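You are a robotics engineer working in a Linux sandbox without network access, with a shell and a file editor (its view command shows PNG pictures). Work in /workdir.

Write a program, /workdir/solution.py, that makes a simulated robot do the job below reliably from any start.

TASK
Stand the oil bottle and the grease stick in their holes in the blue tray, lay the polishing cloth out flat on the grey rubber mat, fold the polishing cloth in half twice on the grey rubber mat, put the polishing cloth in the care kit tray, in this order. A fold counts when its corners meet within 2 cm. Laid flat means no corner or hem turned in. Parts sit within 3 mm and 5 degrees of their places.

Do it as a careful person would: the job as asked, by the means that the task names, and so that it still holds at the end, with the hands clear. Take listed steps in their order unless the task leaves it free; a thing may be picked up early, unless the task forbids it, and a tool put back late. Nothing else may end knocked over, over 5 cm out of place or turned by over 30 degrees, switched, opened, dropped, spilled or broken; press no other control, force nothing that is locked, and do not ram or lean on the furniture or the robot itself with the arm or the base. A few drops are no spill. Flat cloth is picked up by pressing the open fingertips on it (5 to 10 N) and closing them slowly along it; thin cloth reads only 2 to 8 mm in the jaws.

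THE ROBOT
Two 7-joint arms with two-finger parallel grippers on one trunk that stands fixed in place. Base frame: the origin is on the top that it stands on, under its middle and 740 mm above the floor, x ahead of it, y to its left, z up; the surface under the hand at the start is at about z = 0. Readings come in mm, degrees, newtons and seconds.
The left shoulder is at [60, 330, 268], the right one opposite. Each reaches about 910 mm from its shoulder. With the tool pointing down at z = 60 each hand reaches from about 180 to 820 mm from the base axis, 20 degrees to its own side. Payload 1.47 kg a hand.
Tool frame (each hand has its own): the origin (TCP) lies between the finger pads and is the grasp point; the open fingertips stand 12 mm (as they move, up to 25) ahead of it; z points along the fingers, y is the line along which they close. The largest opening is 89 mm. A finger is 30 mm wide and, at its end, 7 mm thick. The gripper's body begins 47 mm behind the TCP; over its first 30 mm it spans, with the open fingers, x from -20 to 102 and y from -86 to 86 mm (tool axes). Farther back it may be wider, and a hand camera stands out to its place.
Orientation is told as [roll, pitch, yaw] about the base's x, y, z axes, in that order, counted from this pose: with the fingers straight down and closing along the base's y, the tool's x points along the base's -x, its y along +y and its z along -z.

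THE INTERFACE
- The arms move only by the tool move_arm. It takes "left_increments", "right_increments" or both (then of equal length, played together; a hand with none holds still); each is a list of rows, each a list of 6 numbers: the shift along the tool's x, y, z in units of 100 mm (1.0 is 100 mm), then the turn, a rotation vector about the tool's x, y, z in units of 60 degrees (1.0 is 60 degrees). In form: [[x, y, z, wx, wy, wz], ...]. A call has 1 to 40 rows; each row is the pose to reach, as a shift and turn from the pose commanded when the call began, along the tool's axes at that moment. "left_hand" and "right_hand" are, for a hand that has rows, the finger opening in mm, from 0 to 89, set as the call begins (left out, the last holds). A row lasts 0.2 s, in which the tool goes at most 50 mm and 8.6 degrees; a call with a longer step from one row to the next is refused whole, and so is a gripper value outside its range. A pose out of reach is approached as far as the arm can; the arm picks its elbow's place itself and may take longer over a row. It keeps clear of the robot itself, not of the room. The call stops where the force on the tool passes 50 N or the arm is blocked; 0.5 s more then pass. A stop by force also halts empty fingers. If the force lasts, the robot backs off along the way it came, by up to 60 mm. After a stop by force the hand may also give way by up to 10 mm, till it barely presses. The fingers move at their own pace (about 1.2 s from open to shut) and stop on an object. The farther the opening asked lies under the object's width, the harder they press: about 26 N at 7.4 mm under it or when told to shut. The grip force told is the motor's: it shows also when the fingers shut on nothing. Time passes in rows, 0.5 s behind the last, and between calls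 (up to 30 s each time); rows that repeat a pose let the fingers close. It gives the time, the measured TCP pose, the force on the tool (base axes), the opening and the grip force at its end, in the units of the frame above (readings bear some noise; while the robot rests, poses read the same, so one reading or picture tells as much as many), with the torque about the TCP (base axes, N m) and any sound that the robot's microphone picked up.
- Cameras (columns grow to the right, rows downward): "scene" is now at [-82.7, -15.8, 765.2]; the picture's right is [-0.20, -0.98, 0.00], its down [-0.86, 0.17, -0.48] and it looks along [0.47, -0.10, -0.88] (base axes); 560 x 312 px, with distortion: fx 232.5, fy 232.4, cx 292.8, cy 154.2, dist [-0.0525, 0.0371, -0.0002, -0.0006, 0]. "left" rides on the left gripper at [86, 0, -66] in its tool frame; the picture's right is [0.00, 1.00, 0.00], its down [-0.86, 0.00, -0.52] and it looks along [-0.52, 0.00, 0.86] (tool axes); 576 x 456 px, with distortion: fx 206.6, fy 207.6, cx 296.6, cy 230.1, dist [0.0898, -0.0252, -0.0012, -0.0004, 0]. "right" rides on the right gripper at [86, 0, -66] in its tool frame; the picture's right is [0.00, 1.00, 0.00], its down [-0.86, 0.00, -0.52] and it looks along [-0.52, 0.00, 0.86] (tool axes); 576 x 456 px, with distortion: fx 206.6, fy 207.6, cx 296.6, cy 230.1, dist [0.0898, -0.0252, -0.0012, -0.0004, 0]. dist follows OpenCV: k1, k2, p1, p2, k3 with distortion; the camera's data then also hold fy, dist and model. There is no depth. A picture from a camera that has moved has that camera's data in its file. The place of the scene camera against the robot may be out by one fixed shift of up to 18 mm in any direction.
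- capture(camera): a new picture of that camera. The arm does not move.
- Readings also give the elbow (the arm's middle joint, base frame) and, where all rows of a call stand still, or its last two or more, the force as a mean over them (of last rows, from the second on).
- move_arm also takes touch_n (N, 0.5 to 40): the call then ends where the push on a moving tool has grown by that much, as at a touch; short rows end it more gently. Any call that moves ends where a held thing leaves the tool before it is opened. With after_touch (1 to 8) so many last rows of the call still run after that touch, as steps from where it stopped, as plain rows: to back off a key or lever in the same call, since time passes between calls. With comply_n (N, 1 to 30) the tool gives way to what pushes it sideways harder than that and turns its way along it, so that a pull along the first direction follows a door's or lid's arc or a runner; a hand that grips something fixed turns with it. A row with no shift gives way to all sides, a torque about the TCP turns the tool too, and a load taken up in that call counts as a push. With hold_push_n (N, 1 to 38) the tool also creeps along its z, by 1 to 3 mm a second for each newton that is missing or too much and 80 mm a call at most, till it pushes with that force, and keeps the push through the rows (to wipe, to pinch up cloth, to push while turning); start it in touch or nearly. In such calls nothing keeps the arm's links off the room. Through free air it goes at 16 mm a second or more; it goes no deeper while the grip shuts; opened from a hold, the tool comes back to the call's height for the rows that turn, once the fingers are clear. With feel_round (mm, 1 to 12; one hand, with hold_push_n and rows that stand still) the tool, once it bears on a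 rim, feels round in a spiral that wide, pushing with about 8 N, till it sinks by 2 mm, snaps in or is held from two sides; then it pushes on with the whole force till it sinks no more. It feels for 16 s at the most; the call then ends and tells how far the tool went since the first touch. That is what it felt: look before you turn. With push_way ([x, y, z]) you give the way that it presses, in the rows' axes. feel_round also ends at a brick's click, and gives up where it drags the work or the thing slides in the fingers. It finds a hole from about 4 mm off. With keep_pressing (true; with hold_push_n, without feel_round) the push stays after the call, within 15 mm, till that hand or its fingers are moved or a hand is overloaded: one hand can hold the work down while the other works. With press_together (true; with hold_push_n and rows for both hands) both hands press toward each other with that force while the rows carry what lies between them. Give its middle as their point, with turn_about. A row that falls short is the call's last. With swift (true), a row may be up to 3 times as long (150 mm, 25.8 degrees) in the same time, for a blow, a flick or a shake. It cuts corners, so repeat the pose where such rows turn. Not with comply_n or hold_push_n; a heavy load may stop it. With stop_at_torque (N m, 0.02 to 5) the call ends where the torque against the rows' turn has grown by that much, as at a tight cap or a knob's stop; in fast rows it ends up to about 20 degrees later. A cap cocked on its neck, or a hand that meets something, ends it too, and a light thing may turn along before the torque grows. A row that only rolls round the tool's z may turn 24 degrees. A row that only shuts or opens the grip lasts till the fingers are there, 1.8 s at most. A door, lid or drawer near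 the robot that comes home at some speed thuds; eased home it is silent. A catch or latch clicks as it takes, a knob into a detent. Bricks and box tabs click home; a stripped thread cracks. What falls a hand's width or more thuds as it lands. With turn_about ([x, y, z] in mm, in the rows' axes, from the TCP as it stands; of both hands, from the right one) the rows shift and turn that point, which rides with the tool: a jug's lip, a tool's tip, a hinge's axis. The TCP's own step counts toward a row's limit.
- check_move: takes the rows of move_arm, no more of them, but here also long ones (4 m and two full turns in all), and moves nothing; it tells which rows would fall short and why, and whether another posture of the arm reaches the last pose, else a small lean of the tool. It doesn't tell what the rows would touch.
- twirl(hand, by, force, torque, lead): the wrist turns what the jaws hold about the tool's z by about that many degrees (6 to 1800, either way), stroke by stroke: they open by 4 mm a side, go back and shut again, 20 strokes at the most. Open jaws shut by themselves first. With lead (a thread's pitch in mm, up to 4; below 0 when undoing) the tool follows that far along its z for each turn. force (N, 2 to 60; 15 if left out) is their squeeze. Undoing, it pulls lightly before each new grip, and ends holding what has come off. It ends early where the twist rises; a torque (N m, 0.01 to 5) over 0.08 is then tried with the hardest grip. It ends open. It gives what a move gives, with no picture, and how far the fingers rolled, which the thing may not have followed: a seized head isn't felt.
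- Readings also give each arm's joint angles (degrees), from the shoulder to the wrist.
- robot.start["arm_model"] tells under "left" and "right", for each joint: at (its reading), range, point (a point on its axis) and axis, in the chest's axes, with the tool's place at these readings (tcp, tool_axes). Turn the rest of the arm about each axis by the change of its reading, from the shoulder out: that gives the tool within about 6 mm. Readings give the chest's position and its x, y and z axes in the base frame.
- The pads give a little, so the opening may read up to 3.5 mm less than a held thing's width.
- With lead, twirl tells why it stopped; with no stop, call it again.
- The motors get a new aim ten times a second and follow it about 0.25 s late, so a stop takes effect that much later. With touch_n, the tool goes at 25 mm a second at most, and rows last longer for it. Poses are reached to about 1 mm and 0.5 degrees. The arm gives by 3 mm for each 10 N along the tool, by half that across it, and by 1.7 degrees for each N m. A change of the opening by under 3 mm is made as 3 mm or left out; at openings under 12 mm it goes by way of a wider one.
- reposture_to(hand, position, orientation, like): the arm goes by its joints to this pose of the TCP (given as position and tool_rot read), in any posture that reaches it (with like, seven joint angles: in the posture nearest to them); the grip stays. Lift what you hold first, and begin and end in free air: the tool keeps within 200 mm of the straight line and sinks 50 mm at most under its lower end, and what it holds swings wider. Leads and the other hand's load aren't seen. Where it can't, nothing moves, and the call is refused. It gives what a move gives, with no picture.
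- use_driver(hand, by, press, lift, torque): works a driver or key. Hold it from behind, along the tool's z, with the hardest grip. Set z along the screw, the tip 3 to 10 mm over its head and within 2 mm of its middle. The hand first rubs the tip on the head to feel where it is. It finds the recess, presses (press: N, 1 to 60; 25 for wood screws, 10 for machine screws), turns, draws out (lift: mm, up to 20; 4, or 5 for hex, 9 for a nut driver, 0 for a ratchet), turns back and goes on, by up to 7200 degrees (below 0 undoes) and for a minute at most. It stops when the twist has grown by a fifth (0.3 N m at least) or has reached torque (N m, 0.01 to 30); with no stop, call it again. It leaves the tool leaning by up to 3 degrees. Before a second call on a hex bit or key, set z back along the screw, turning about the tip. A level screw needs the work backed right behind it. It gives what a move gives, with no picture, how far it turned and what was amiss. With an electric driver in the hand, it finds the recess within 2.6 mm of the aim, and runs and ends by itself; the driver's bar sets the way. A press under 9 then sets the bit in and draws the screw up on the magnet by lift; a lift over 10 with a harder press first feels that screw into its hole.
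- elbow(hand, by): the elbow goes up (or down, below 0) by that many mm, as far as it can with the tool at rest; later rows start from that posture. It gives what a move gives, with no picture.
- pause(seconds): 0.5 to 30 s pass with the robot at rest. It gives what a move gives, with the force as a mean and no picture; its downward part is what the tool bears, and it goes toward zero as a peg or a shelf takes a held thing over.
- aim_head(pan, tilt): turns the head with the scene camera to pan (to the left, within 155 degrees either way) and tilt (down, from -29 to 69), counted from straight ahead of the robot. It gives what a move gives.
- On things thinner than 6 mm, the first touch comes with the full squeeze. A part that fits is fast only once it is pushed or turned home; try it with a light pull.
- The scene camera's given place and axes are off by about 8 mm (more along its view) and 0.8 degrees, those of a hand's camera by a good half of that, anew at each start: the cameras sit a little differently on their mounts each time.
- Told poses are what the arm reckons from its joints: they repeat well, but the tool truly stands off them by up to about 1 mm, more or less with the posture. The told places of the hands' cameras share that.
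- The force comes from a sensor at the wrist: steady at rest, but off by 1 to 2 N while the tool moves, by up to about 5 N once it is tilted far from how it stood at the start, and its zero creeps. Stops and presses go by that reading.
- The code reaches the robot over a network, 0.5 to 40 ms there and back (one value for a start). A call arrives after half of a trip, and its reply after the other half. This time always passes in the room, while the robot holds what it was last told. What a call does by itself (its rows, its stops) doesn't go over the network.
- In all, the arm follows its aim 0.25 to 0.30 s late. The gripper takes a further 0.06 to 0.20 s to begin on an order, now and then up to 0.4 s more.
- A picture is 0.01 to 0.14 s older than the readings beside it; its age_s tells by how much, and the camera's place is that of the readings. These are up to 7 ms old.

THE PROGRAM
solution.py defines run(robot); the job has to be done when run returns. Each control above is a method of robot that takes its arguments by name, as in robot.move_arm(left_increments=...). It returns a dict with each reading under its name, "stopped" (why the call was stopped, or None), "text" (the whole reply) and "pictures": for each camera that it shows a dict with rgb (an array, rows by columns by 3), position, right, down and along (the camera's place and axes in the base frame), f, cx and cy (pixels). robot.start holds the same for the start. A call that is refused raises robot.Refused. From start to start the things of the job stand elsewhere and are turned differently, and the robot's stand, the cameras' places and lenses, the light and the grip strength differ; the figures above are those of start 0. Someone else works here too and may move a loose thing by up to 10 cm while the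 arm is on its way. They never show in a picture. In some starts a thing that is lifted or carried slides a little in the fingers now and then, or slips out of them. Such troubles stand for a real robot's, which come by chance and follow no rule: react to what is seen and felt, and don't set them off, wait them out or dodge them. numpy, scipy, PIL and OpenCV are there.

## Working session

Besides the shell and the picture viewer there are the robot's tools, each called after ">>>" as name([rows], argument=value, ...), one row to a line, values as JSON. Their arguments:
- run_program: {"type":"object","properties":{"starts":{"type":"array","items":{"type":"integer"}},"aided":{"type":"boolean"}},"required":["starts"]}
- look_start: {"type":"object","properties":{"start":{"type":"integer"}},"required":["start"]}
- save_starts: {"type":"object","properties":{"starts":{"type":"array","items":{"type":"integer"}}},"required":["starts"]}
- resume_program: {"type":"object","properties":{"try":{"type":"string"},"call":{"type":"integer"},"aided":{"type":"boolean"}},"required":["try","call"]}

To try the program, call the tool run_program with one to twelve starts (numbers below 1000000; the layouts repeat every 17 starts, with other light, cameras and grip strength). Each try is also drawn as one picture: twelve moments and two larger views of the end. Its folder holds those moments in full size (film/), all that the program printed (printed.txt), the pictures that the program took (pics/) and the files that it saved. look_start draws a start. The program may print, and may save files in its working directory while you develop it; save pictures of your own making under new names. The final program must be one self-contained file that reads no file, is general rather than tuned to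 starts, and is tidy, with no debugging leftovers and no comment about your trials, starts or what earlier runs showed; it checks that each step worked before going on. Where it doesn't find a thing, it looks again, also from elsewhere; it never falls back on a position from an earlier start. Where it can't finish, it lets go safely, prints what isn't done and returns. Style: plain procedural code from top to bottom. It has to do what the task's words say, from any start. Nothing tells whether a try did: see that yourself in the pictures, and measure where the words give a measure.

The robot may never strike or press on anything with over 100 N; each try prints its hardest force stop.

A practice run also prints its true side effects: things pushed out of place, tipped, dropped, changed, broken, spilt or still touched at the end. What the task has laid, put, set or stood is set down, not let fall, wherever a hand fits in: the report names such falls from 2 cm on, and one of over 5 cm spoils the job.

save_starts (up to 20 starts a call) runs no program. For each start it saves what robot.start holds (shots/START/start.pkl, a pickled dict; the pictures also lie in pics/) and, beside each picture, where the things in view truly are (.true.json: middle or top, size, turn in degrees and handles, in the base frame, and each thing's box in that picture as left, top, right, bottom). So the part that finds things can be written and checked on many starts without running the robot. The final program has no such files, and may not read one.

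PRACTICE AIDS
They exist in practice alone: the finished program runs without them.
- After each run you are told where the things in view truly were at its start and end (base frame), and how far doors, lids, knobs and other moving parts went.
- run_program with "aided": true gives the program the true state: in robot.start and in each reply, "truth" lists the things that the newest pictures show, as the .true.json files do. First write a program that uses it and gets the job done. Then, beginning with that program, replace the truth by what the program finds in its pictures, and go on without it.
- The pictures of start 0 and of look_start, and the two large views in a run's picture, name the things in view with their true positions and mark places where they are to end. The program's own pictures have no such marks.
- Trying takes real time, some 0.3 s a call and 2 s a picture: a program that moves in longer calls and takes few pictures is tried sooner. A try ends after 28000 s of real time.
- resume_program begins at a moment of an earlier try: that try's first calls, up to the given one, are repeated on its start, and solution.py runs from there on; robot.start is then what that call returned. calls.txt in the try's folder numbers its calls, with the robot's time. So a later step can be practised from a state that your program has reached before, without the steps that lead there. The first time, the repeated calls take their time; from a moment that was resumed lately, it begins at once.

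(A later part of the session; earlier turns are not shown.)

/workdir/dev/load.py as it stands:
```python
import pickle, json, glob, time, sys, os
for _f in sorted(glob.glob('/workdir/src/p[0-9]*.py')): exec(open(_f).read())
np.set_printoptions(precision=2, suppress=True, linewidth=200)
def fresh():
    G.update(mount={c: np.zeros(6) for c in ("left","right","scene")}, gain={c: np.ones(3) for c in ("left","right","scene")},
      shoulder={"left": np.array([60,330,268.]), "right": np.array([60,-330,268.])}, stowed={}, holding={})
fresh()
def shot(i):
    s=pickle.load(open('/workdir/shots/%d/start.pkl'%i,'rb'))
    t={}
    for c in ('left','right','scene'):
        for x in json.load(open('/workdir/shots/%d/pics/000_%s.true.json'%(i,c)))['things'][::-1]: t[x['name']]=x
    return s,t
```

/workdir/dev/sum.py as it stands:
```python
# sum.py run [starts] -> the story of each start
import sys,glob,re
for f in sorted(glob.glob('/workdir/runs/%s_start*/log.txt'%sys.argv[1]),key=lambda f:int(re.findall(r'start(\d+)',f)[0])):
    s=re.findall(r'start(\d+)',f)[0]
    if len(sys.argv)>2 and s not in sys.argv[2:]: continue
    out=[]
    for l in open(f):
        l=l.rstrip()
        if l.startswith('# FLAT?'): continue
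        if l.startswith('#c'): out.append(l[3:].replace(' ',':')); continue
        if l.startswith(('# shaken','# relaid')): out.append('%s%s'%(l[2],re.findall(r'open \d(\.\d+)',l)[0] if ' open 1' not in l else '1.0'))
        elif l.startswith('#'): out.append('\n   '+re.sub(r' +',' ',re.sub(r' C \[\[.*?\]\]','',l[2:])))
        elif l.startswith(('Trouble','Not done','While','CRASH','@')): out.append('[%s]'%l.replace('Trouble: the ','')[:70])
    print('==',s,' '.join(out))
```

```bash
cd /workdir; python3 dev/sum.py 086 | cut -c1-420; ls runs | tail -30
```

```text
== 17 [left hand lost its hold] [left hand lost its hold] s.76 r1.0 1:f7(8,z3) 1:f2(2,z1) 2:f3(3,z4) 3:f14(14,z4) 3:f11(8,z4) 3:f14(9,z4) 3:f10(13,z4) 0:f8(4,z10) 0:f6(5,z10) 
   FLAT sides [337. 335. 324. 320.] z [10. 2. 4. 4.] t549 top 14 open 1.00 
   FOLD1 ( 0 0 z13) ( 3 -4 z18) max 7 | ( 0 0 z 4) ( 1 1 z 5) max 1 t594 top 18 open 0.52 
   FOLD2 ( 0 0 z 4) ( 16 6 z 4) ( 19 4 z 8) ( 9 8 z10) max 20 t653 top 26 open 0.27 
   WIPED ( 0 0 z 4) ( 16 6 z 4) ( 19 4 z 8) ( 17 9 z10) max 20 t695 top 28 open 0.27 
   DRAWN ( 0 0 z 5) ( 18 8 z 5) ( 1 3 z10) ( 19 6 z14) max 22 t729 top 27 open 0.27 
   STOWED t734 top 27 open 0.27
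== 18 s.74 
   STOP stopped in row 2 (right hand): the arm was blocked (forearm on the robot's body); the commanded pose is now the measured [-17.8, 10.4, 34.8, 145.9, -11.4, 25.7, 25.9] [-28.3, -55.6, 95.8, 144.1, 72.0, 59.8, 105.1] r.99 0:f3(3,z7) 1:f17(13,z12) 1:f17(15,z12) 1:f9(8,z4) 1:f4(1,z6) 2:f4(1,z7) 3:f8(8,z4) 3:f4(2,z4) 
   FLAT sides [335. 336. 336. 332.] z [6. 7. 7. 4.] t416 top 12 open 1.00 
   FOLD1 ( 0 0 z 4) ( 2 -1 z 5) max 2 | ( 0 0 z12) ( 7 -3 z14) max 8 t458 top 16 open 0.51 
   FOLD2 ( 0 0 z 5) ( 8 -6 z 7) ( 6 -7 z14) ( 2 1 z19) max 15 t524 top 26 open 0.27 
   WIPED ( 0 0 z 4) ( 8 -6 z 7) ( 7 -6 z14) ( 6 2 z21) max 18 t562 top 23 open 0.27 
   DRAWN ( 0 0 z 6) ( 4 -7 z 8) ( 4 -6 z13) (-13 -9 z22) max 23 t593 top 22 open 0.27 
   STOWED t597 top 22 open 0.27
== 19 s.90 r1.0 1:f7(7,z4) 1:f5(5,z4) 2:f3(4,z4) 3:f4(1,z4) 0:f2(3,z4) 
   FLAT sides [338. 335. 330. 339.] z [4. 4. 4. 4.] t357 top 11 open 1.00 
   FOLD1 ( 0 0 z 8) ( 5 -1 z11) max 6 | ( 0 0 z 4) ( 1 -2 z 5) max 2 t404 top 17 open 0.51 
   FOLD2 ( 0 0 z 4) ( 1 -13 z 4) ( 2 -20 z 5) ( -1 -2 z10) max 20 t465 top 30 open 0.27 
   WIPED ( 0 0 z 4) ( 2 -13 z 4) ( 6 -19 z 5) ( 6 1 z 9) max 20 t502 top 30 open 0.27 
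   DRAWN ( 0 0 z 5) ( 3 -11 z 5) ( 5 -18 z 7) ( 6 1 z11) max 19 t533 top 27 open 0.27 
   STOWED t537 top 27 open 0.27
== 20 s.97 r.99 r.95 r.98 s.75 s.94 r.90 [@ out of time]
== 22 [oil bottle did not come to stand] [grease stick has slid in the fingers] s.76 r.99 3:f9(7,z4) 3:f3(4,z4) 0:f2(4,z4) 1:f18(18,z4) 1:f15(13,z4) 1:f13(11,z4) 1:f3(5,z4) 2:f6(5,z4) 2:f3(2,z4) 
   FLAT sides [334. 336. 336. 333.] z [4. 4. 4. 4.] t445 top 12 open 1.00 
   FOLD1 ( 0 0 z10) ( -9 -0 z12) max 10 | ( 0 0 z 8) ( -1 2 z 8) max 2 t490 top 21 open 0.51 
   FOLD2 ( 0 0 z 4) (-11 -4 z 5) ( 3 -9 z 9) ( -5 4 z 9) max 15 t552 top 25 open 0.27 
   WIPED ( 0 0 z 4) (-12 -4 z 5) ( 1 8 z 7) ( 2 -8 z10) max 18 t589 top 24 open 0.26 
   DRAWN ( 0 0 z 5) (-11 -2 z 6) ( 0 8 z 9) ( 1 -6 z12) max 15 t620 top 29 open 0.26 
   STOWED t623 top 29 open 0.26
== 24 [cloth is no longer where it was] s.55 s.99 3:f22(27,z4) 3:f25(30,z4) 3:f18(21,z4) 3:f20(23,z4) r.98 3:f8(8,z4) 3:f7(8,z4) 3:f7(7,z4) 3:f7(7,z4) 0:f15(5,z22) 0:f5(5,z4) 1:f7(3,z4) 1:f6(5,z4) 2:f2(2,z7) 
   FLAT sides [330. 337. 334. 328.] z [4. 4. 7. 4.] t639 top 16 open 1.00 
   FOLD1 ( 0 0 z 7) ( 1 -4 z16) max 10 | ( 0 0 z 4) ( -3 9 z 4) max 9 t679 top 19 open 0.51 
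   FOLD2 ( 0 0 z 4) ( -6 11 z 4) ( 5 -1 z 5) ( -8 11 z10) max 18 t742 top 34 open 0.27 
   WIPED ( 0 0 z 4) ( -6 11 z 4) ( 5 -1 z 5) ( 0 12 z 9) max 16 t780 top 34 open 0.26 
   DRAWN ( 0 0 z 5) ( 2 -6 z 7) ( 5 -6 z 9) ( -1 13 z12) max 21 t812 top 23 open 0.26 
   STOWED t822 top 23 open 0.26
== 27 [right hand lost its hold] s.88 r.83 r.85 [fingertips met nothing to press on] r.77 r.88 r.99 3:f4(3,z10) 0:f3(2,z14) 1:f7(6,z12) 1:f7(7,z12) 1:f11(7,z15) 1:f9(6,z12) 2:f4(2,z4) 
   FLAT sides [325. 332. 337. 335.] z [14. 12. 4. 9.] t787 top 14 open 0.99 
   FOLD1 ( 0 0 z 7) ( 8 1 z 7) max 9 | ( 0 0 z 4) ( 0 -2 z27) max 23 t842 top 27 open 0.51 
   FOLD2 ( 0 0 z 4) ( 5 8 z 9) ( 8 11 z10) ( 4 2 z16) max 15 t908 top 30 open 0.27 
   WIPED ( 0 0 z 4) ( 5 7 z 9) ( 8 11 z11) ( 11 -3 z18) max 18 t940 top 29 open 0.27 
   DRAWN ( 0 0 z 5) ( 6 6 z 9) ( 7 10 z11) ( 9 -2 z20) max 18 t962 top 29 open 0.26 
   STOWED t966 top 29 open 0.26
== 28 s.78 r.79 r.79 [fingertips met nothing to press on] r.76 [left hand lost its hold] r.79 r.73 r.96 [Trouble: no two neighbouring corners were found] [@ out of time]
== 30 [grease stick has slid in the fingers] s.93 r.93 r1.0 3:f9(8,z4) 3:f3(1,z4) 0:f6(5,z4) 1:f17(23,z4) 1:f17(23,z4) 1:f16(21,z4) 1:f16(22,z4) r.97 0:f13(11,z4) 0:f3(7,z4) 1:f14(8,z4) 1:f4(3,z4) 2:f2(3,z4) 3:f21(28,z4) 3:f16(26,z4) 3:f15(25,z4) 3:f15(26,z4) s.97 1:f16(22,z20) 1:f15(21,z16) 1:f11(11,z23) 1:f12(9,z23) 0:f3(2,z6) 3:f15(17,z15) 3:f7(8,z19) 3:f7(6,z18) 3:f8(7,z20) 2:f2(2,z5) 
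   FLAT sides [328. 322. 327. 326.] z [ 7. 23. 5. 20.] t845 top 23 open 0.97 
   FOLD1 ( 0 0 z 4) ( 6 -6 z12) max 11 | ( 0 0 z 4) ( -5 -17 z24) max 27 t887 top 24 open 0.51 
   FOLD2 ( 0 0 z 4) ( -6 -2 z 4) ( 3 -6 z 5) ( -7 15 z29) max 33 t951 top 29 open 0.26 
   WIPED ( 0 0 z 4) ( -7 -2 z 4) ( 2 -6 z 5) ( -2 18 z28) max 33 t991 top 28 open 0.26 
   DRAWN ( 0 0 z 5) ( 11 -4 z 9) ( 9 2 z 9) (-16 10 z28) max 36 t1023 top 32 open 0.26 
   STOWED t1027 top 32 open 0.26
== 31 s.91 r.99 3:f4(3,z4) 0:f5(3,z10) 1:f7(4,z4) 1:f4(2,z4) 2:f4(4,z4) 
   FLAT sides [336. 335. 330. 337.] z [10. 4. 4. 4.] t390 top 10 open 0.99 
   FOLD1 ( 0 0 z 6) ( 3 -5 z 8) max 6 | ( 0 0 z 4) ( 5 -7 z 7) max 9 t436 top 17 open 0.52 
   FOLD2 ( 0 0 z 4) ( -1 10 z 4) (-15 7 z 5) ( -9 22 z 9) max 24 t501 top 27 open 0.27 
   WIPED ( 0 0 z 4) ( -2 10 z 4) (-16 7 z 5) ( -3 20 z 9) max 21 t543 top 28 open 0.27 
   DRAWN ( 0 0 z10) ( 18 4 z16) ( 5 13 z16) ( 18 -4 z21) max 23 t575 top 27 open 0.28 
   STOWED t579 top 27 open 0.28
== 32 s.99 1:f9(5,z4) 1:f4(2,z4) 0:f6(4,z4) 0:f2(1,z4) 3:f4(1,z4) 2:f3(2,z4) 
   FLAT sides [334. 337. 336. 324.] z [4. 4. 4. 4.] t353 top 11 open 0.99 
   FOLD1 ( 0 0 z 4) ( 0 -4 z 6) max 4 | ( 0 0 z 4) ( 3 -5 z 5) max 6 t392 top 17 open 0.51 
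   FOLD2 ( 0 0 z 4) ( 3 -9 z 5) ( 6 -16 z 8) ( 1 -4 z10) max 18 t451 top 29 open 0.27 
   WIPED ( 0 0 z 4) ( 3 -9 z 5) ( 6 -16 z 8) ( 5 -4 z10) max 18 t488 top 29 open 0.26 
   DRAWN ( 0 0 z 5) ( 1 -6 z 6) ( 4 -11 z 9) ( 4 2 z11) max 13 t520 top 23 open 0.26 
   STOWED t523 top 23 open 0.26
== 33 s.87 r.99 2:f4(4,z4) 1:f5(2,z4) 0:f14(11,z4) 0:f11(19,z4) 0:f10(20,z4) 0:f9(19,z4) 3:f10(7,z4) 3:f5(3,z4) 
   FLAT sides [329. 338. 338. 298.] z [4. 4. 4. 4.] t410 top 19 open 0.99 
   FOLD1 ( 0 0 z 4) ( 2 8 z 4) max 8 | ( 0 0 z 4) ( 7 -4 z 6) max 8 t457 top 18 open 0.52 
   FOLD2 ( 0 0 z 4) (-15 1 z 4) ( 5 7 z 5) (-14 -3 z11) max 22 t512 top 26 open 0.26 
   WIPED ( 0 0 z 4) ( 8 9 z 4) (-16 1 z 4) ( -6 0 z11) max 25 t550 top 27 open 0.26 
   DRAWN ( 0 0 z 5) ( 10 -1 z 6) ( 16 5 z 8) (-16 -13 z10) max 36 t581 top 26 open 0.28 
   STOWED t584 top 26 open 0.28
084_start4
084_start5
084_start6
084_start8
084_start9
085_start4
086_start17
086_start18
086_start19
086_start20
086_start22
086_start24
086_start27
086_start28
086_start30
086_start31
086_start32
086_start33
087_start100
087_start101
087_start102
087_start103
087_start104
087_start106
087_start107
087_start108
087_start109
087_start110
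087_start111
087_start112
```

```bash
cd /workdir; python3 dev/sum.py 087 | cut -c1-330; cat dev/hooks.py; cat dev/pk2.py; cat dev/tv2.py
```

```text
== 100 s.99 2:f2(4,z4) 1:f3(1,z4) 0:f3(4,z4) 3:f7(8,z4) 3:f5(6,z4) 
   FLAT sides [330. 337. 334. 332.] z [4. 4. 4. 4.] t293 top 9 open 1.00 
   FOLD1 T-B ( 4 out 0) zB 4 zT 5 | T-B ( 4 out -2) zB 5 zT 6 t334 top 14 open 0.51 
   FOLD2 r42 ( -5 -0 z 4) ( 0 -0 z 5) ( 4 1 z 7) ( -3 -1 z 9) max 10 t385 top 33 open 0.26 
   WIPED [7. 0.] ( -5 -0 z 4) ( 0 -0 z 5) ( 4 1 z 7) ( 1 -1 z 9) max 10 t434 top 33 open 0.26 
   pinched g12.7 ( -7 1 z 4) ( 2 -0 z 5) ( 6 -0 z 6) ( 3 -1 z 8) max 13 t454 top 25 open 0.25 gap12.7 
   DRAWN shallow ( -4 2 z 5) ( 1 -1 z 6) ( 3 -0 z12) (-15 4 z10) max 18 t463 top 24 open 0.26 
   in bay [[87.0, 81.0], [91.0, 78.0], [93.0, 79.0], [76.0, 84.0]] loose to strip tray [675.0, 245.0, 15.0] 
   WALLWIPE ( -1 2 z 5) ( 1 0 z 6) ( 1 -3 z17) ( -8 7 z11) max 14 t484 top 23 open 0.27 
   in bay [[113.0, 77.0], [115.0, 75.0], [115.0, 72.0], [106.0, 81.0]] tray [675.0, 244.0, 15.0] 
   PATTED ( -1 2 z 5) ( 0 0 z 6) ( 0 -2 z 8) ( -9 7 z10) max 13 t492 top 23 open 0.27 
   STOWED t497 top 23 open 0.27
== 101 s1.0 3:f5(2,z4) 0:f3(4,z5) 1:f16(16,z13) 1:f7(9,z8) 1:f3(6,z7) 2:f5(2,z7) 
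   FLAT sides [330. 325. 335. 338.] z [5. 7. 7. 4.] t318 top 12 open 0.99 
   FOLD1 T-B ( 2 out -4) zB 4 zT 6 | T-B ( 3 out 2) zB 4 zT18 t367 top 18 open 0.51 
   FOLD2 r42 ( -3 -6 z 4) ( -2 4 z 8) ( 4 3 z 9) ( -4 -9 z14) max 15 t421 top 32 open 0.27 
   WIPED [8. 9.] ( -3 -6 z 4) ( -1 4 z 6) ( 5 3 z 7) ( 2 -1 z10) max 12 t472 top 37 open 0.26 
   pinched g12.9 ( -7 -5 z 4) ( 0 3 z 6) ( 6 1 z 7) ( 5 -3 z10) max 15 t493 top 37 open 0.23 gap12.0 
   DRAWN deep (-10 -1 z 5) ( 2 -0 z 8) ( 8 1 z10) ( 6 -2 z12) max 19 t502 top 31 open 0.26 
   in bay [[84.0, 76.0], [96.0, 78.0], [102.0, 79.0], [100.0, 76.0]] loose to strip tray [675.0, 245.0, 15.0] 
   STOWED t512 top 31 open 0.26
== 102 s.94 [left hand lost its hold] r.94 3:f6(5,z6) 0:f7(3,z4) 0:f5(6,z4) 1:f22(42,z6) 1:f23(43,z6) [cloth is no longer where it was] [right hand lost its hold] s.80 r.88 [@ out of time]
== 103 [right hand lost its hold] s.94 [right hand lost its hold] r.82 [right hand lost its hold] r.88 s.96 [right hand lost its hold] [@ out of time]
== 104 s.89 [right hand lost its hold] r.94 r1.0 1:f3(1,z4) 2:f5(4,z4) 3:f5(6,z4) 0:f3(4,z4) 
   FLAT sides [333. 337. 328. 333.] z [4. 4. 4. 4.] t504 top 15 open 1.00 
   FOLD1 T-B ( 4 out -3) zB 4 zT 5 | T-B ( 6 out 7) zB 7 zT 9 t546 top 19 open 0.52 
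   FOLD2 r42 ( -4 1 z 4) ( 2 -4 z 4) ( 2 2 z 5) ( 0 -5 z 8) max 8 t594 top 37 open 0.26 
   WIPED [2. 3.] ( -4 1 z 4) ( 2 -4 z 4) ( 2 2 z 5) ( 0 -3 z 8) max 8 t644 top 37 open 0.26 
   pinched g7.2 ( -4 1 z 4) ( 2 -4 z 4) ( 2 2 z 5) ( 2 -2 z 7) max 8 t666 top 35 open 0.23 gap7.2 
   DRAWN shallow ( 0 1 z 5) ( 0 -3 z 7) ( -1 1 z 7) ( 0 -3 z 9) max 6 t675 top 40 open 0.24 
   in bay [[76.0, 84.0], [76.0, 79.0], [75.0, 84.0], [76.0, 79.0]] loose to strip tray [676.0, 244.0, 15.0] 
   STOWED t686 top 40 open 0.24
== 106 [grease stick is no longer where it was] [grease stick is no longer where it was] [grease stick is no longer where it was] [grease stick is no longer where it was] [left hand fell short of its aim] s.77 [left hand lost its hold] [cloth is no longer where it was] s.35 [@ out of time]
== 107 s.72 r.76 [left hand lost its hold] s.99 2:f3(6,z8) 3:f13(9,z18) 3:f8(5,z16) 3:f8(3,z16) 3:f8(4,z16) 0:f4(8,z4) 1:f8(9,z11) 1:f3(6,z5) 
   FLAT sides [334. 334. 335. 330.] z [ 4. 5. 8. 16.] t552 top 16 open 0.99 [right hand lost its hold] 
   STOP stopped in row 2 (right hand): the force on the tool passed its limit at 50 N (the readings are from after the stop); th [22.5, 8.6, 2.2, 145.2, -2.3, 26.2, 30.1] [-3.8, 8.6, 59.7, 151.1, -16.5, 25.8, 157.5] [right hand lost its hold] r.96 3:f25(33,z4) 3:f20(21,z4) 3:f12(11,z4) 3:f4(5,z6) 0:f4(3,z4) 1:f10(13,z4) 1:f5(9,z
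   FLAT sides [334. 336. 335. 333.] z [4. 4. 4. 6.] t780 top 12 open 1.00 
   FOLD1 T-B ( 3 out -10) zB 5 zT 4 | T-B ( 3 out 6) zB 4 zT 4 t823 top 24 open 0.51 
   FOLD2 r42 ( -7 -4 z 4) ( 3 -6 z 4) ( 4 10 z 4) (-14 4 z 7) max 20 t869 top 41 open 0.26 
   WIPED [18. 2.] (-10 -4 z 4) ( 0 -6 z 4) ( 9 10 z 4) ( 6 5 z 9) max 24 t919 top 37 open 0.27 
   pinched g4.8 (-10 -4 z 4) ( 0 -6 z 4) ( 10 10 z 4) ( 4 6 z 9) max 24 t940 top 38 open 0.23 gap2.8 
   DRAWN deep (-13 -6 z 5) ( -0 -7 z 5) ( 14 13 z 5) ( 9 8 z 9) max 33 t950 top 34 open 0.28 
   in bay [[74.0, 75.0], [87.0, 73.0], [101.0, 93.0], [97.0, 89.0]] loose to strip tray [676.0, 243.0, 15.0] 
   STOWED t961 top 34 open 0.28
== 108 [oil bottle has slid in the fingers] [left hand lost its hold] s.42 [left hand lost its hold] s.88 [@ out of time]
== 109 s.94 [left hand lost its hold] s.94 [left hand lost its hold] 
   STOP stopped in row 2 (left hand): the force on the tool passed its limit at 50 N (the readings are from after the stop); the [-13.7, -2.5, 44.9, 159.9, 16.2, 22.5, -12.4] [40.2, -20.1, 3.5, 170.5, 2.5, 29.7, -108.3] s.93 [@ out of time]
== 110 s.30 s.47 s1.0 1:f7(6,z4) 1:f7(6,z4) 1:f7(5,z4) 1:f7(5,z4) 2:f6(9,z7) 3:f16(8,z4) 3:f9(2,z4) 3:f7(4,z4) 3:f7(5,z4) 0:f9(3,z4) 0:f3(3,z4) 
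   FLAT sides [336. 333. 330. 330.] z [4. 4. 7. 4.] t657 top 14 open 0.98 
   FOLD1 T-B ( 3 out -2) zB 7 zT 7 | T-B ( 5 out -1) zB 8 zT 9 t698 top 18 open 0.51 
   FOLD2 r35 ( -5 -3 z 4) ( 4 -3 z 4) ( 2 5 z11) ( -5 -5 z13) max 13 t745 top 28 open 0.27 
   WIPED [9. 6.] ( -7 -3 z 4) ( 4 -3 z 4) ( 2 6 z12) ( 0 -3 z13) max 15 t788 top 22 open 0.27 
   PATTED ( -7 -3 z 4) ( 4 -3 z 4) ( 2 6 z10) ( 0 -2 z12) max 14 t795 top 22 open 0.27 
   pinched g6.3 ( -8 -3 z 5) ( 5 -3 z 4) ( 4 5 z11) ( 2 -2 z12) max 16 t824 top 27 open 0.24 gap2.4 
   DRAWN shallow (-12 -1 z 6) ( 6 -3 z 5) ( 5 4 z11) (-12 3 z10) max 19 t833 top 21 open 0.28 
   in bay [[84.0, 75.0], [102.0, 72.0], [101.0, 80.0], [84.0, 79.0]] loose to strip tray [746.0, 244.0, 15.0] 
   PINWIPE (-11 0 z 7) ( 7 -3 z 5) ( 4 3 z15) (-10 4 z11) max 19 t852 top 19 open 0.27 
   in bay [[95.0, 74.0], [113.0, 70.0], [109.0, 77.0], [96.0, 77.0]] tray [746.0, 244.0, 15.0] 
   PATTED (-11 -0 z 6) ( 6 -4 z 5) ( 5 4 z13) (-10 4 z10) max 19 t861 top 19 open 0.28 
   STOWED t867 top 19 open 0.28
== 111 s.97 2:f4(4,z5) 1:f5(3,z5) 0:f9(6,z4) 0:f5(7,z4) 3:f5(3,z8) 
   FLAT sides [335. 321. 338. 329.] z [4. 5. 5. 8.] t320 top 12 open 0.97 
   FOLD1 T-B ( 3 out 7) zB 4 zT 7 | T-B ( 0 out -7) zB 6 zT11 t370 top 20 open 0.51 
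   FOLD2 r35 ( -8 2 z 4) ( 3 2 z 4) ( 5 -4 z 5) ( 0 0 z11) max 14 t423 top 23 open 0.27 
   WIPED [5. 0.] ( -9 2 z 4) ( 3 2 z 4) ( 5 -4 z 5) ( 3 -1 z10) max 15 t466 top 22 open 0.26 
   pinched g9.7 (-10 2 z 4) ( 3 1 z 4) ( 6 -4 z 5) ( 4 -2 z11) max 17 t495 top 38 open 0.23 gap6.4 
   DRAWN deep ( -7 -0 z 5) ( 3 1 z 6) ( 4 -1 z 7) ( 5 -1 z11) max 13 t505 top 24 open 0.25 
   in bay [[75.0, 69.0], [85.0, 71.0], [87.0, 68.0], [87.0, 69.0]] loose to strip tray [745.0, 245.0, 15.0] 
   STOWED t515 top 24 open 0.25
== 112 s.97 [left hand lost its hold] s.92 r.98 r.95 s.67 [@ out of time]

# ================= dev hooks (not part of the final program) =================
import pickle, time, inspect, sys, traceback
np.set_printoptions(precision=1, suppress=True, linewidth=220, legacy="1.25")
_print, _log = print, open("log.txt", "w")
def print(*a, **k):
    _print(*a, file=_log, flush=True, **k)
    if a and str(a[0]).startswith(("END", "CRASH", "@")): _print(*[str(x)[-600:] for x in a])
D = {"n": 0, "T": time.time(), "truth": {}}
_SKIP = {"play", "move", "stay", "_w", "_move_arm", "_capture", "capture", "travel_together", "press_and_slide", "work_pressed", "<module>", "run", "<lambda>", "<genexpr>", "<listcomp>"}
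def _who(k=3):
    f, out = sys._getframe(1), []
    while f and len(out) < k:
        if f.f_code.co_name not in _SKIP and f.f_globals is globals(): out.append(f.f_code.co_name)
        f = f.f_back
    return out
def _note(r):
    for t in r.get("truth") or []: D["truth"][t["name"] + ("" if "centre" in t or t["name"] != "care kit tray" else " bay")] = t
def _cloth():
    t = D["truth"].get("polishing cloth")
    return "" if not t else "C %s top %d open %.2f" % (str(np.array(t["own_corners"]).astype(int).tolist()).replace(" ", ""), t["top_z"], t["lies_open"])
def _parts():
    return " ".join("%s %s t%s" % (n[0], np.array(D["truth"][n]["centre"]).astype(int), D["truth"][n].get("tilt")) for n in ("rail oil bottle", "grease stick") if n in D["truth"])
def _fmt(v):
    if isinstance(v, dict): return "{" + ", ".join("%s: %s" % (k, _fmt(x)) for k, x in v.items()) + "}" if "rgb" not in v and "outline" not in v else "<>"
    if isinstance(v, (list, tuple)): return "(" + ", ".join(_fmt(x) for x in v[:10]) + ")"
    if isinstance(v, np.ndarray): return str(v) if v.size <= 8 else "<%s>" % (v.shape,)
    if isinstance(v, (float, np.floating)): return "%.2f" % v
    return str(v)
class _Robot:
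    def __init__(s, r): s.r = r; s.start = r.start; s.Refused = r.Refused; _note(r.start)
    def __getattr__(s, k): return getattr(s.r, k)
    def move_arm(s, **kw):
        r = s.r.move_arm(**kw); _note(r)
        line = "  %.1f %s" % (r["t"], "<".join(_who(2)))
        for h in HANDS:
            if h + "_increments" in kw:
                line += " | %s %s %s F%s g%.1f/%.0f" % (h[0], np.array(r[h + "_position"]), np.array(r[h + "_tool_rot"]).round().astype(int), np.array(r[h + "_contact_force"]).round().astype(int), r[h + "_finger_gap"], r[h + "_grasp_force"])
        who = _who(9)
        print(line, (r["stopped"] or "")[:90], _parts() if any("part" in w for w in who) else _cloth() if "travel" not in who else "")
        if "short" in r["text"] or "could not" in r["text"]: print("     TEXT", [l for l in r["text"].split("\n") if "short" in l or "could not" in l], r["left_joint angles"], r["right_joint angles"])
        return r
    def capture(s, camera):
        r = s.r.capture(camera=camera); _note(r); D["n"] += 1
        name = "v%03d_%s_%s" % (D["n"], camera[0], "-".join(w for w in _who(4) if w not in ("look_down", "search_pictures"))[:30])
        keep = {k: v for k, v in G.items() if k not in ("robot", "reading", "tray picture")}
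        if "survey" in keep: keep["survey"] = {k: v.astype(np.uint8) if k == "rgb" else v for k, v in keep["survey"].items() if k == "rgb" or np.size(v) < 100}
        pickle.dump(dict(pic=r["pictures"][camera], cam=camera, truth=r.get("truth"), all=dict(D["truth"]), G=keep, reading={k: v for k, v in G["reading"].items() if k not in ("pictures", "arm_model")}), open(name + ".pkl", "wb"))
        print("  PIC", name)
        return r
def _trace(*names):
    for name in names:
        if name not in globals(): continue
        def make(f, name):
            def _w(*a, **k):
                T = time.process_time()
                try: out = f(*a, **k)
                except RuntimeError as e:
                    print("!!", name, "raised", e); raise
                print(">>", name, _fmt(a), "->", _fmt(out), "(cpu %.1f, real %.0f)" % (time.process_time() - T, time.time() - D["T"]))
                return out
            return _w
        globals()[name] = make(globals()[name], name)
_run = run
def run(robot):
    try: _run(_Robot(robot))
    except SystemError: print("@ out of time")
    except Exception: print("CRASH", traceback.format_exc())
    print("END", _cloth(), _parts(), "real %.0f" % (time.time() - D["T"]))
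_trace(*open_trace)
# pk2.py kind cols cell globs -> rectified close-ups of the folded corner, hems to the top and right
exec(open('/workdir/dev/load.py').read())
def packet(d):
    G.update(d['G']); t=d['all']['polishing cloth']; c=np.array(t['own_corners'],float); mid=np.array(t['centre'][:2]); body=G['body']
    across=way(bearing(body)+90); loose=np.sign((c[:,:2].mean(0)-mid)@across)*across
    if 'tops' in G and len(G['tops'])==2:
        t1,t2=G['tops']; c=c[np.argsort(np.where(t2,np.where(t1,3,2),np.where(t1,0,1)))]
    else: c=c[np.argsort(c[:,2])]
    return c,body,loose
def rectified(f,cell,half=60,marks=True,gain=3):
    d=pickle.load(open(f,'rb')); c,body,loose=packet(d); pic=prepared(d['pic'],d['cam'])
    mid=c[:,:2].mean(0)-28*(body+loose); g=grid((0,0),half,cell); ground=mid-g[...,:1]*body+g[...,1:]*loose
    rc=project(pic,at(ground,8)); im=np.stack([map_coordinates(pic['rgb'][...,k],rc,order=3) for k in (2,1,0)],-1)
    m=np.median(im[len(im)//2:,:len(im)//2],(0,1)); im=((im-m)*gain+m*0.8).clip(0,255).astype(np.uint8).copy()
    for k,q in enumerate(c):
        hit=pic['place']+(q-pic['place'])*(8-pic['place'][2])/(q[2]-pic['place'][2]); l=np.array([(hit[:2]-mid)@loose,-(hit[:2]-mid)@body])
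        if marks: cv2.circle(im,tuple(np.int32((l+half)/cell).tolist()),3,[(255,0,0),(0,160,0),(255,255,255),(0,0,255)][k],1,cv2.LINE_AA)
    lab='%s %s %.0f'%(f.split('/')[-2].replace('_start',':'),G.get('tag',''),max(length(a-b) for a in c for b in c))
    cv2.putText(im,lab,(3,len(im)-5),0,0.45,(0,0,0),3);cv2.putText(im,lab,(3,len(im)-5),0,0.45,(255,255,255),1)
    return im
def sheet(ims,cols):
    while len(ims)%cols: ims.append(np.zeros_like(ims[0]))
    cv2.imwrite('/workdir/tmp/a.png',np.vstack([np.hstack(ims[k:k+cols]) for k in range(0,len(ims),cols)]))
if sys.argv[0].endswith('pk2.py'):
    sheet([rectified(f,float(sys.argv[3])) for r in sys.argv[4:] for f in sorted(glob.glob('/workdir/runs/%s/v*%s*.pkl'%(r,sys.argv[1])))],int(sys.argv[2]))
# tv2.py cols half cell files... -> tmp/a.png top views about the true cloth centre (x up, y left)
exec(open('/workdir/dev/load.py').read())
def view(f,half,cell,mid=None,z=4):
    d=pickle.load(open(f,'rb')); G.update(d['G']); pic=prepared(d['pic'],d['cam'])
    t=[x for x in d['truth'] or [] if x['name']=='polishing cloth']
    t=t[0] if t else d['all'].get('polishing cloth')
    if mid is None: mid=t['centre'][:2] if t and half>150 else d['reading'][d['cam']+'_position'][:2] if t else G['cloth']
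    ground=grid(mid,half,cell); rc=project(pic,at(ground,z))
    im=np.stack([map_coordinates(pic['rgb'][...,k],rc,order=1) for k in (2,1,0)],-1).clip(0,255).astype(np.uint8).copy()
    for k,c in enumerate(t['own_corners'] if t else []):
        cv2.circle(im,tuple(np.int32(np.round((np.array(c[:2])-ground[0,0])/cell))[::-1].tolist()),4,[(0,0,255),(255,0,0),(255,0,255),(0,0,0)][k],1,cv2.LINE_AA)
    im=im[::-1,::-1].copy()
    lab=f.split('/')[-2].replace('_start',':')+' '+os.path.basename(f)[1:6]+' '+os.path.basename(f)[7:-4].replace('look_at_cloth-','')[:14]
    cv2.putText(im,lab,(3,12),0,0.4,(0,0,0),3);cv2.putText(im,lab,(3,12),0,0.4,(255,255,255),1)
    return im
def sheet(ims,cols):
    while len(ims)%cols: ims.append(np.zeros_like(ims[0]))
    cv2.imwrite('/workdir/tmp/a.png',np.vstack([np.hstack(ims[k:k+cols]) for k in range(0,len(ims),cols)]))
if __name__=='__main__' and len(sys.argv)>4:
    sheet([view(f,float(sys.argv[2]),float(sys.argv[3])) for f in sys.argv[4:]],int(sys.argv[1]))
```

```bash
cd /workdir; cat dev/load.py; python3 dev/tv2.py 6 230 1.6 $(cat tmp/list.txt); ls runs/087_start102 | head -80
```

```text
import pickle, json, glob, time, sys, os
for _f in sorted(glob.glob('/workdir/src/p[0-9]*.py')): exec(open(_f).read())
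np.set_printoptions(precision=2, suppress=True, linewidth=200)
def fresh():
    G.update(mount={c: np.zeros(6) for c in ("left","right","scene")}, gain={c: np.ones(3) for c in ("left","right","scene")},
      shoulder={"left": np.array([60,330,268.]), "right": np.array([60,-330,268.])}, stowed={}, holding={})
fresh()
def shot(i):
    s=pickle.load(open('/workdir/shots/%d/start.pkl'%i,'rb'))
    t={}
    for c in ('left','right','scene'):
        for x in json.load(open('/workdir/shots/%d/pics/000_%s.true.json'%(i,c)))['things'][::-1]: t[x['name']]=x
    return s,t
calls.txt
film
film.png
log.txt
pics
printed.txt
solution.py
v001_s_survey-find_mat-worked.pkl
v002_r_find_mat-worked.pkl
v003_r_find_mat-worked.pkl
v004_r_find_mat-worked.pkl
v005_l_find_mat-worked.pkl
v006_l_find_mat-worked.pkl
v007_l_find_mat-worked.pkl
v008_s_survey-find_part-stow_part.pkl
v009_r_find_part-stow_part-worked.pkl
v010_r_take_part-relay_part-stow_part.pkl
v011_s_survey-find_tray-stow_part.pkl
v012_l_find_tray-stow_part-worked.pkl
v013_l_take_part-insert_part-stow_par.pkl
v014_l_insert_part-stow_part-worked.pkl
v015_l_seat_part-insert_part-stow_par.pkl
v016_l_stow_part-worked.pkl
v017_l_find_tray-stow_part.pkl
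v018_s_survey-find_part-stow_part.pkl
v019_r_take_part-relay_part-stow_part.pkl
v020_l_find_tray-stow_part.pkl
v021_l_take_part-insert_part-stow_par.pkl
v022_l_insert_part-stow_part-worked.pkl
v023_l_seat_part-insert_part-stow_par.pkl
v024_l_stow_part-worked.pkl
v025_s_survey-find_cloth-flatten.pkl
v026_r_look_at_cloth-find_cloth-flatt.pkl
v027_l_pinch_edge-shake_out-flatten-s.pkl
v028_r_look_at_cloth-pinch_tip-shake_.pkl
v029_r_pinch_corners-pinch_tip-shake_.pkl
v030_l_look_at_cloth-pinch_tip-shake_.pkl
v031_l_pinch_corners-pinch_tip-shake_.pkl
v032_l_look_at_cloth-find_cloth-flatt.pkl
v033_l_pinch_corners-lay_again-flatte.pkl
v034_r_pinch_corners-lay_again-flatte.pkl
v035_l_look_at_cloth-find_cloth-flatt.pkl
v036_l_pinch_corners-lay_again-flatte.pkl
v037_r_pinch_corners-lay_again-flatte.pkl
v038_l_look_at_cloth-find_cloth-flatt.pkl
v039_r_smooth_corner-flatten-see_to_c.pkl
v040_r_smooth_corner-flatten-see_to_c.pkl
v041_r_smooth_corner-flatten-see_to_c.pkl
v042_r_smooth_corner-flatten-see_to_c.pkl
v043_r_smooth_corner-flatten-see_to_c.pkl
v044_r_smooth_corner-flatten-see_to_c.pkl
v045_l_look_at_cloth-find_cloth-flatt.pkl
v046_r_look_at_cloth-find_cloth-flatt.pkl
v047_l_pinch_corners-lay_again-flatte.pkl
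v048_r_pinch_corners-lay_again-flatte.pkl
v049_r_look_at_cloth-find_cloth-flatt.pkl
v050_l_pinch_edge-shake_out-flatten-s.pkl
v051_r_look_at_cloth-pinch_tip-shake_.pkl
v052_r_pinch_corners-pinch_tip-shake_.pkl
v053_l_look_at_cloth-pinch_tip-shake_.pkl
v054_l_pinch_corners-pinch_tip-shake_.pkl
v055_r_look_at_cloth-pinch_tip-shake_.pkl
v056_r_pinch_corners-pinch_tip-shake_.pkl
v057_l_look_at_cloth-find_cloth-flatt.pkl
v058_l_pinch_corners-lay_again-flatte.pkl
v059_r_pinch_corners-lay_again-flatte.pkl
v060_l_look_at_cloth-find_cloth-flatt.pkl
```

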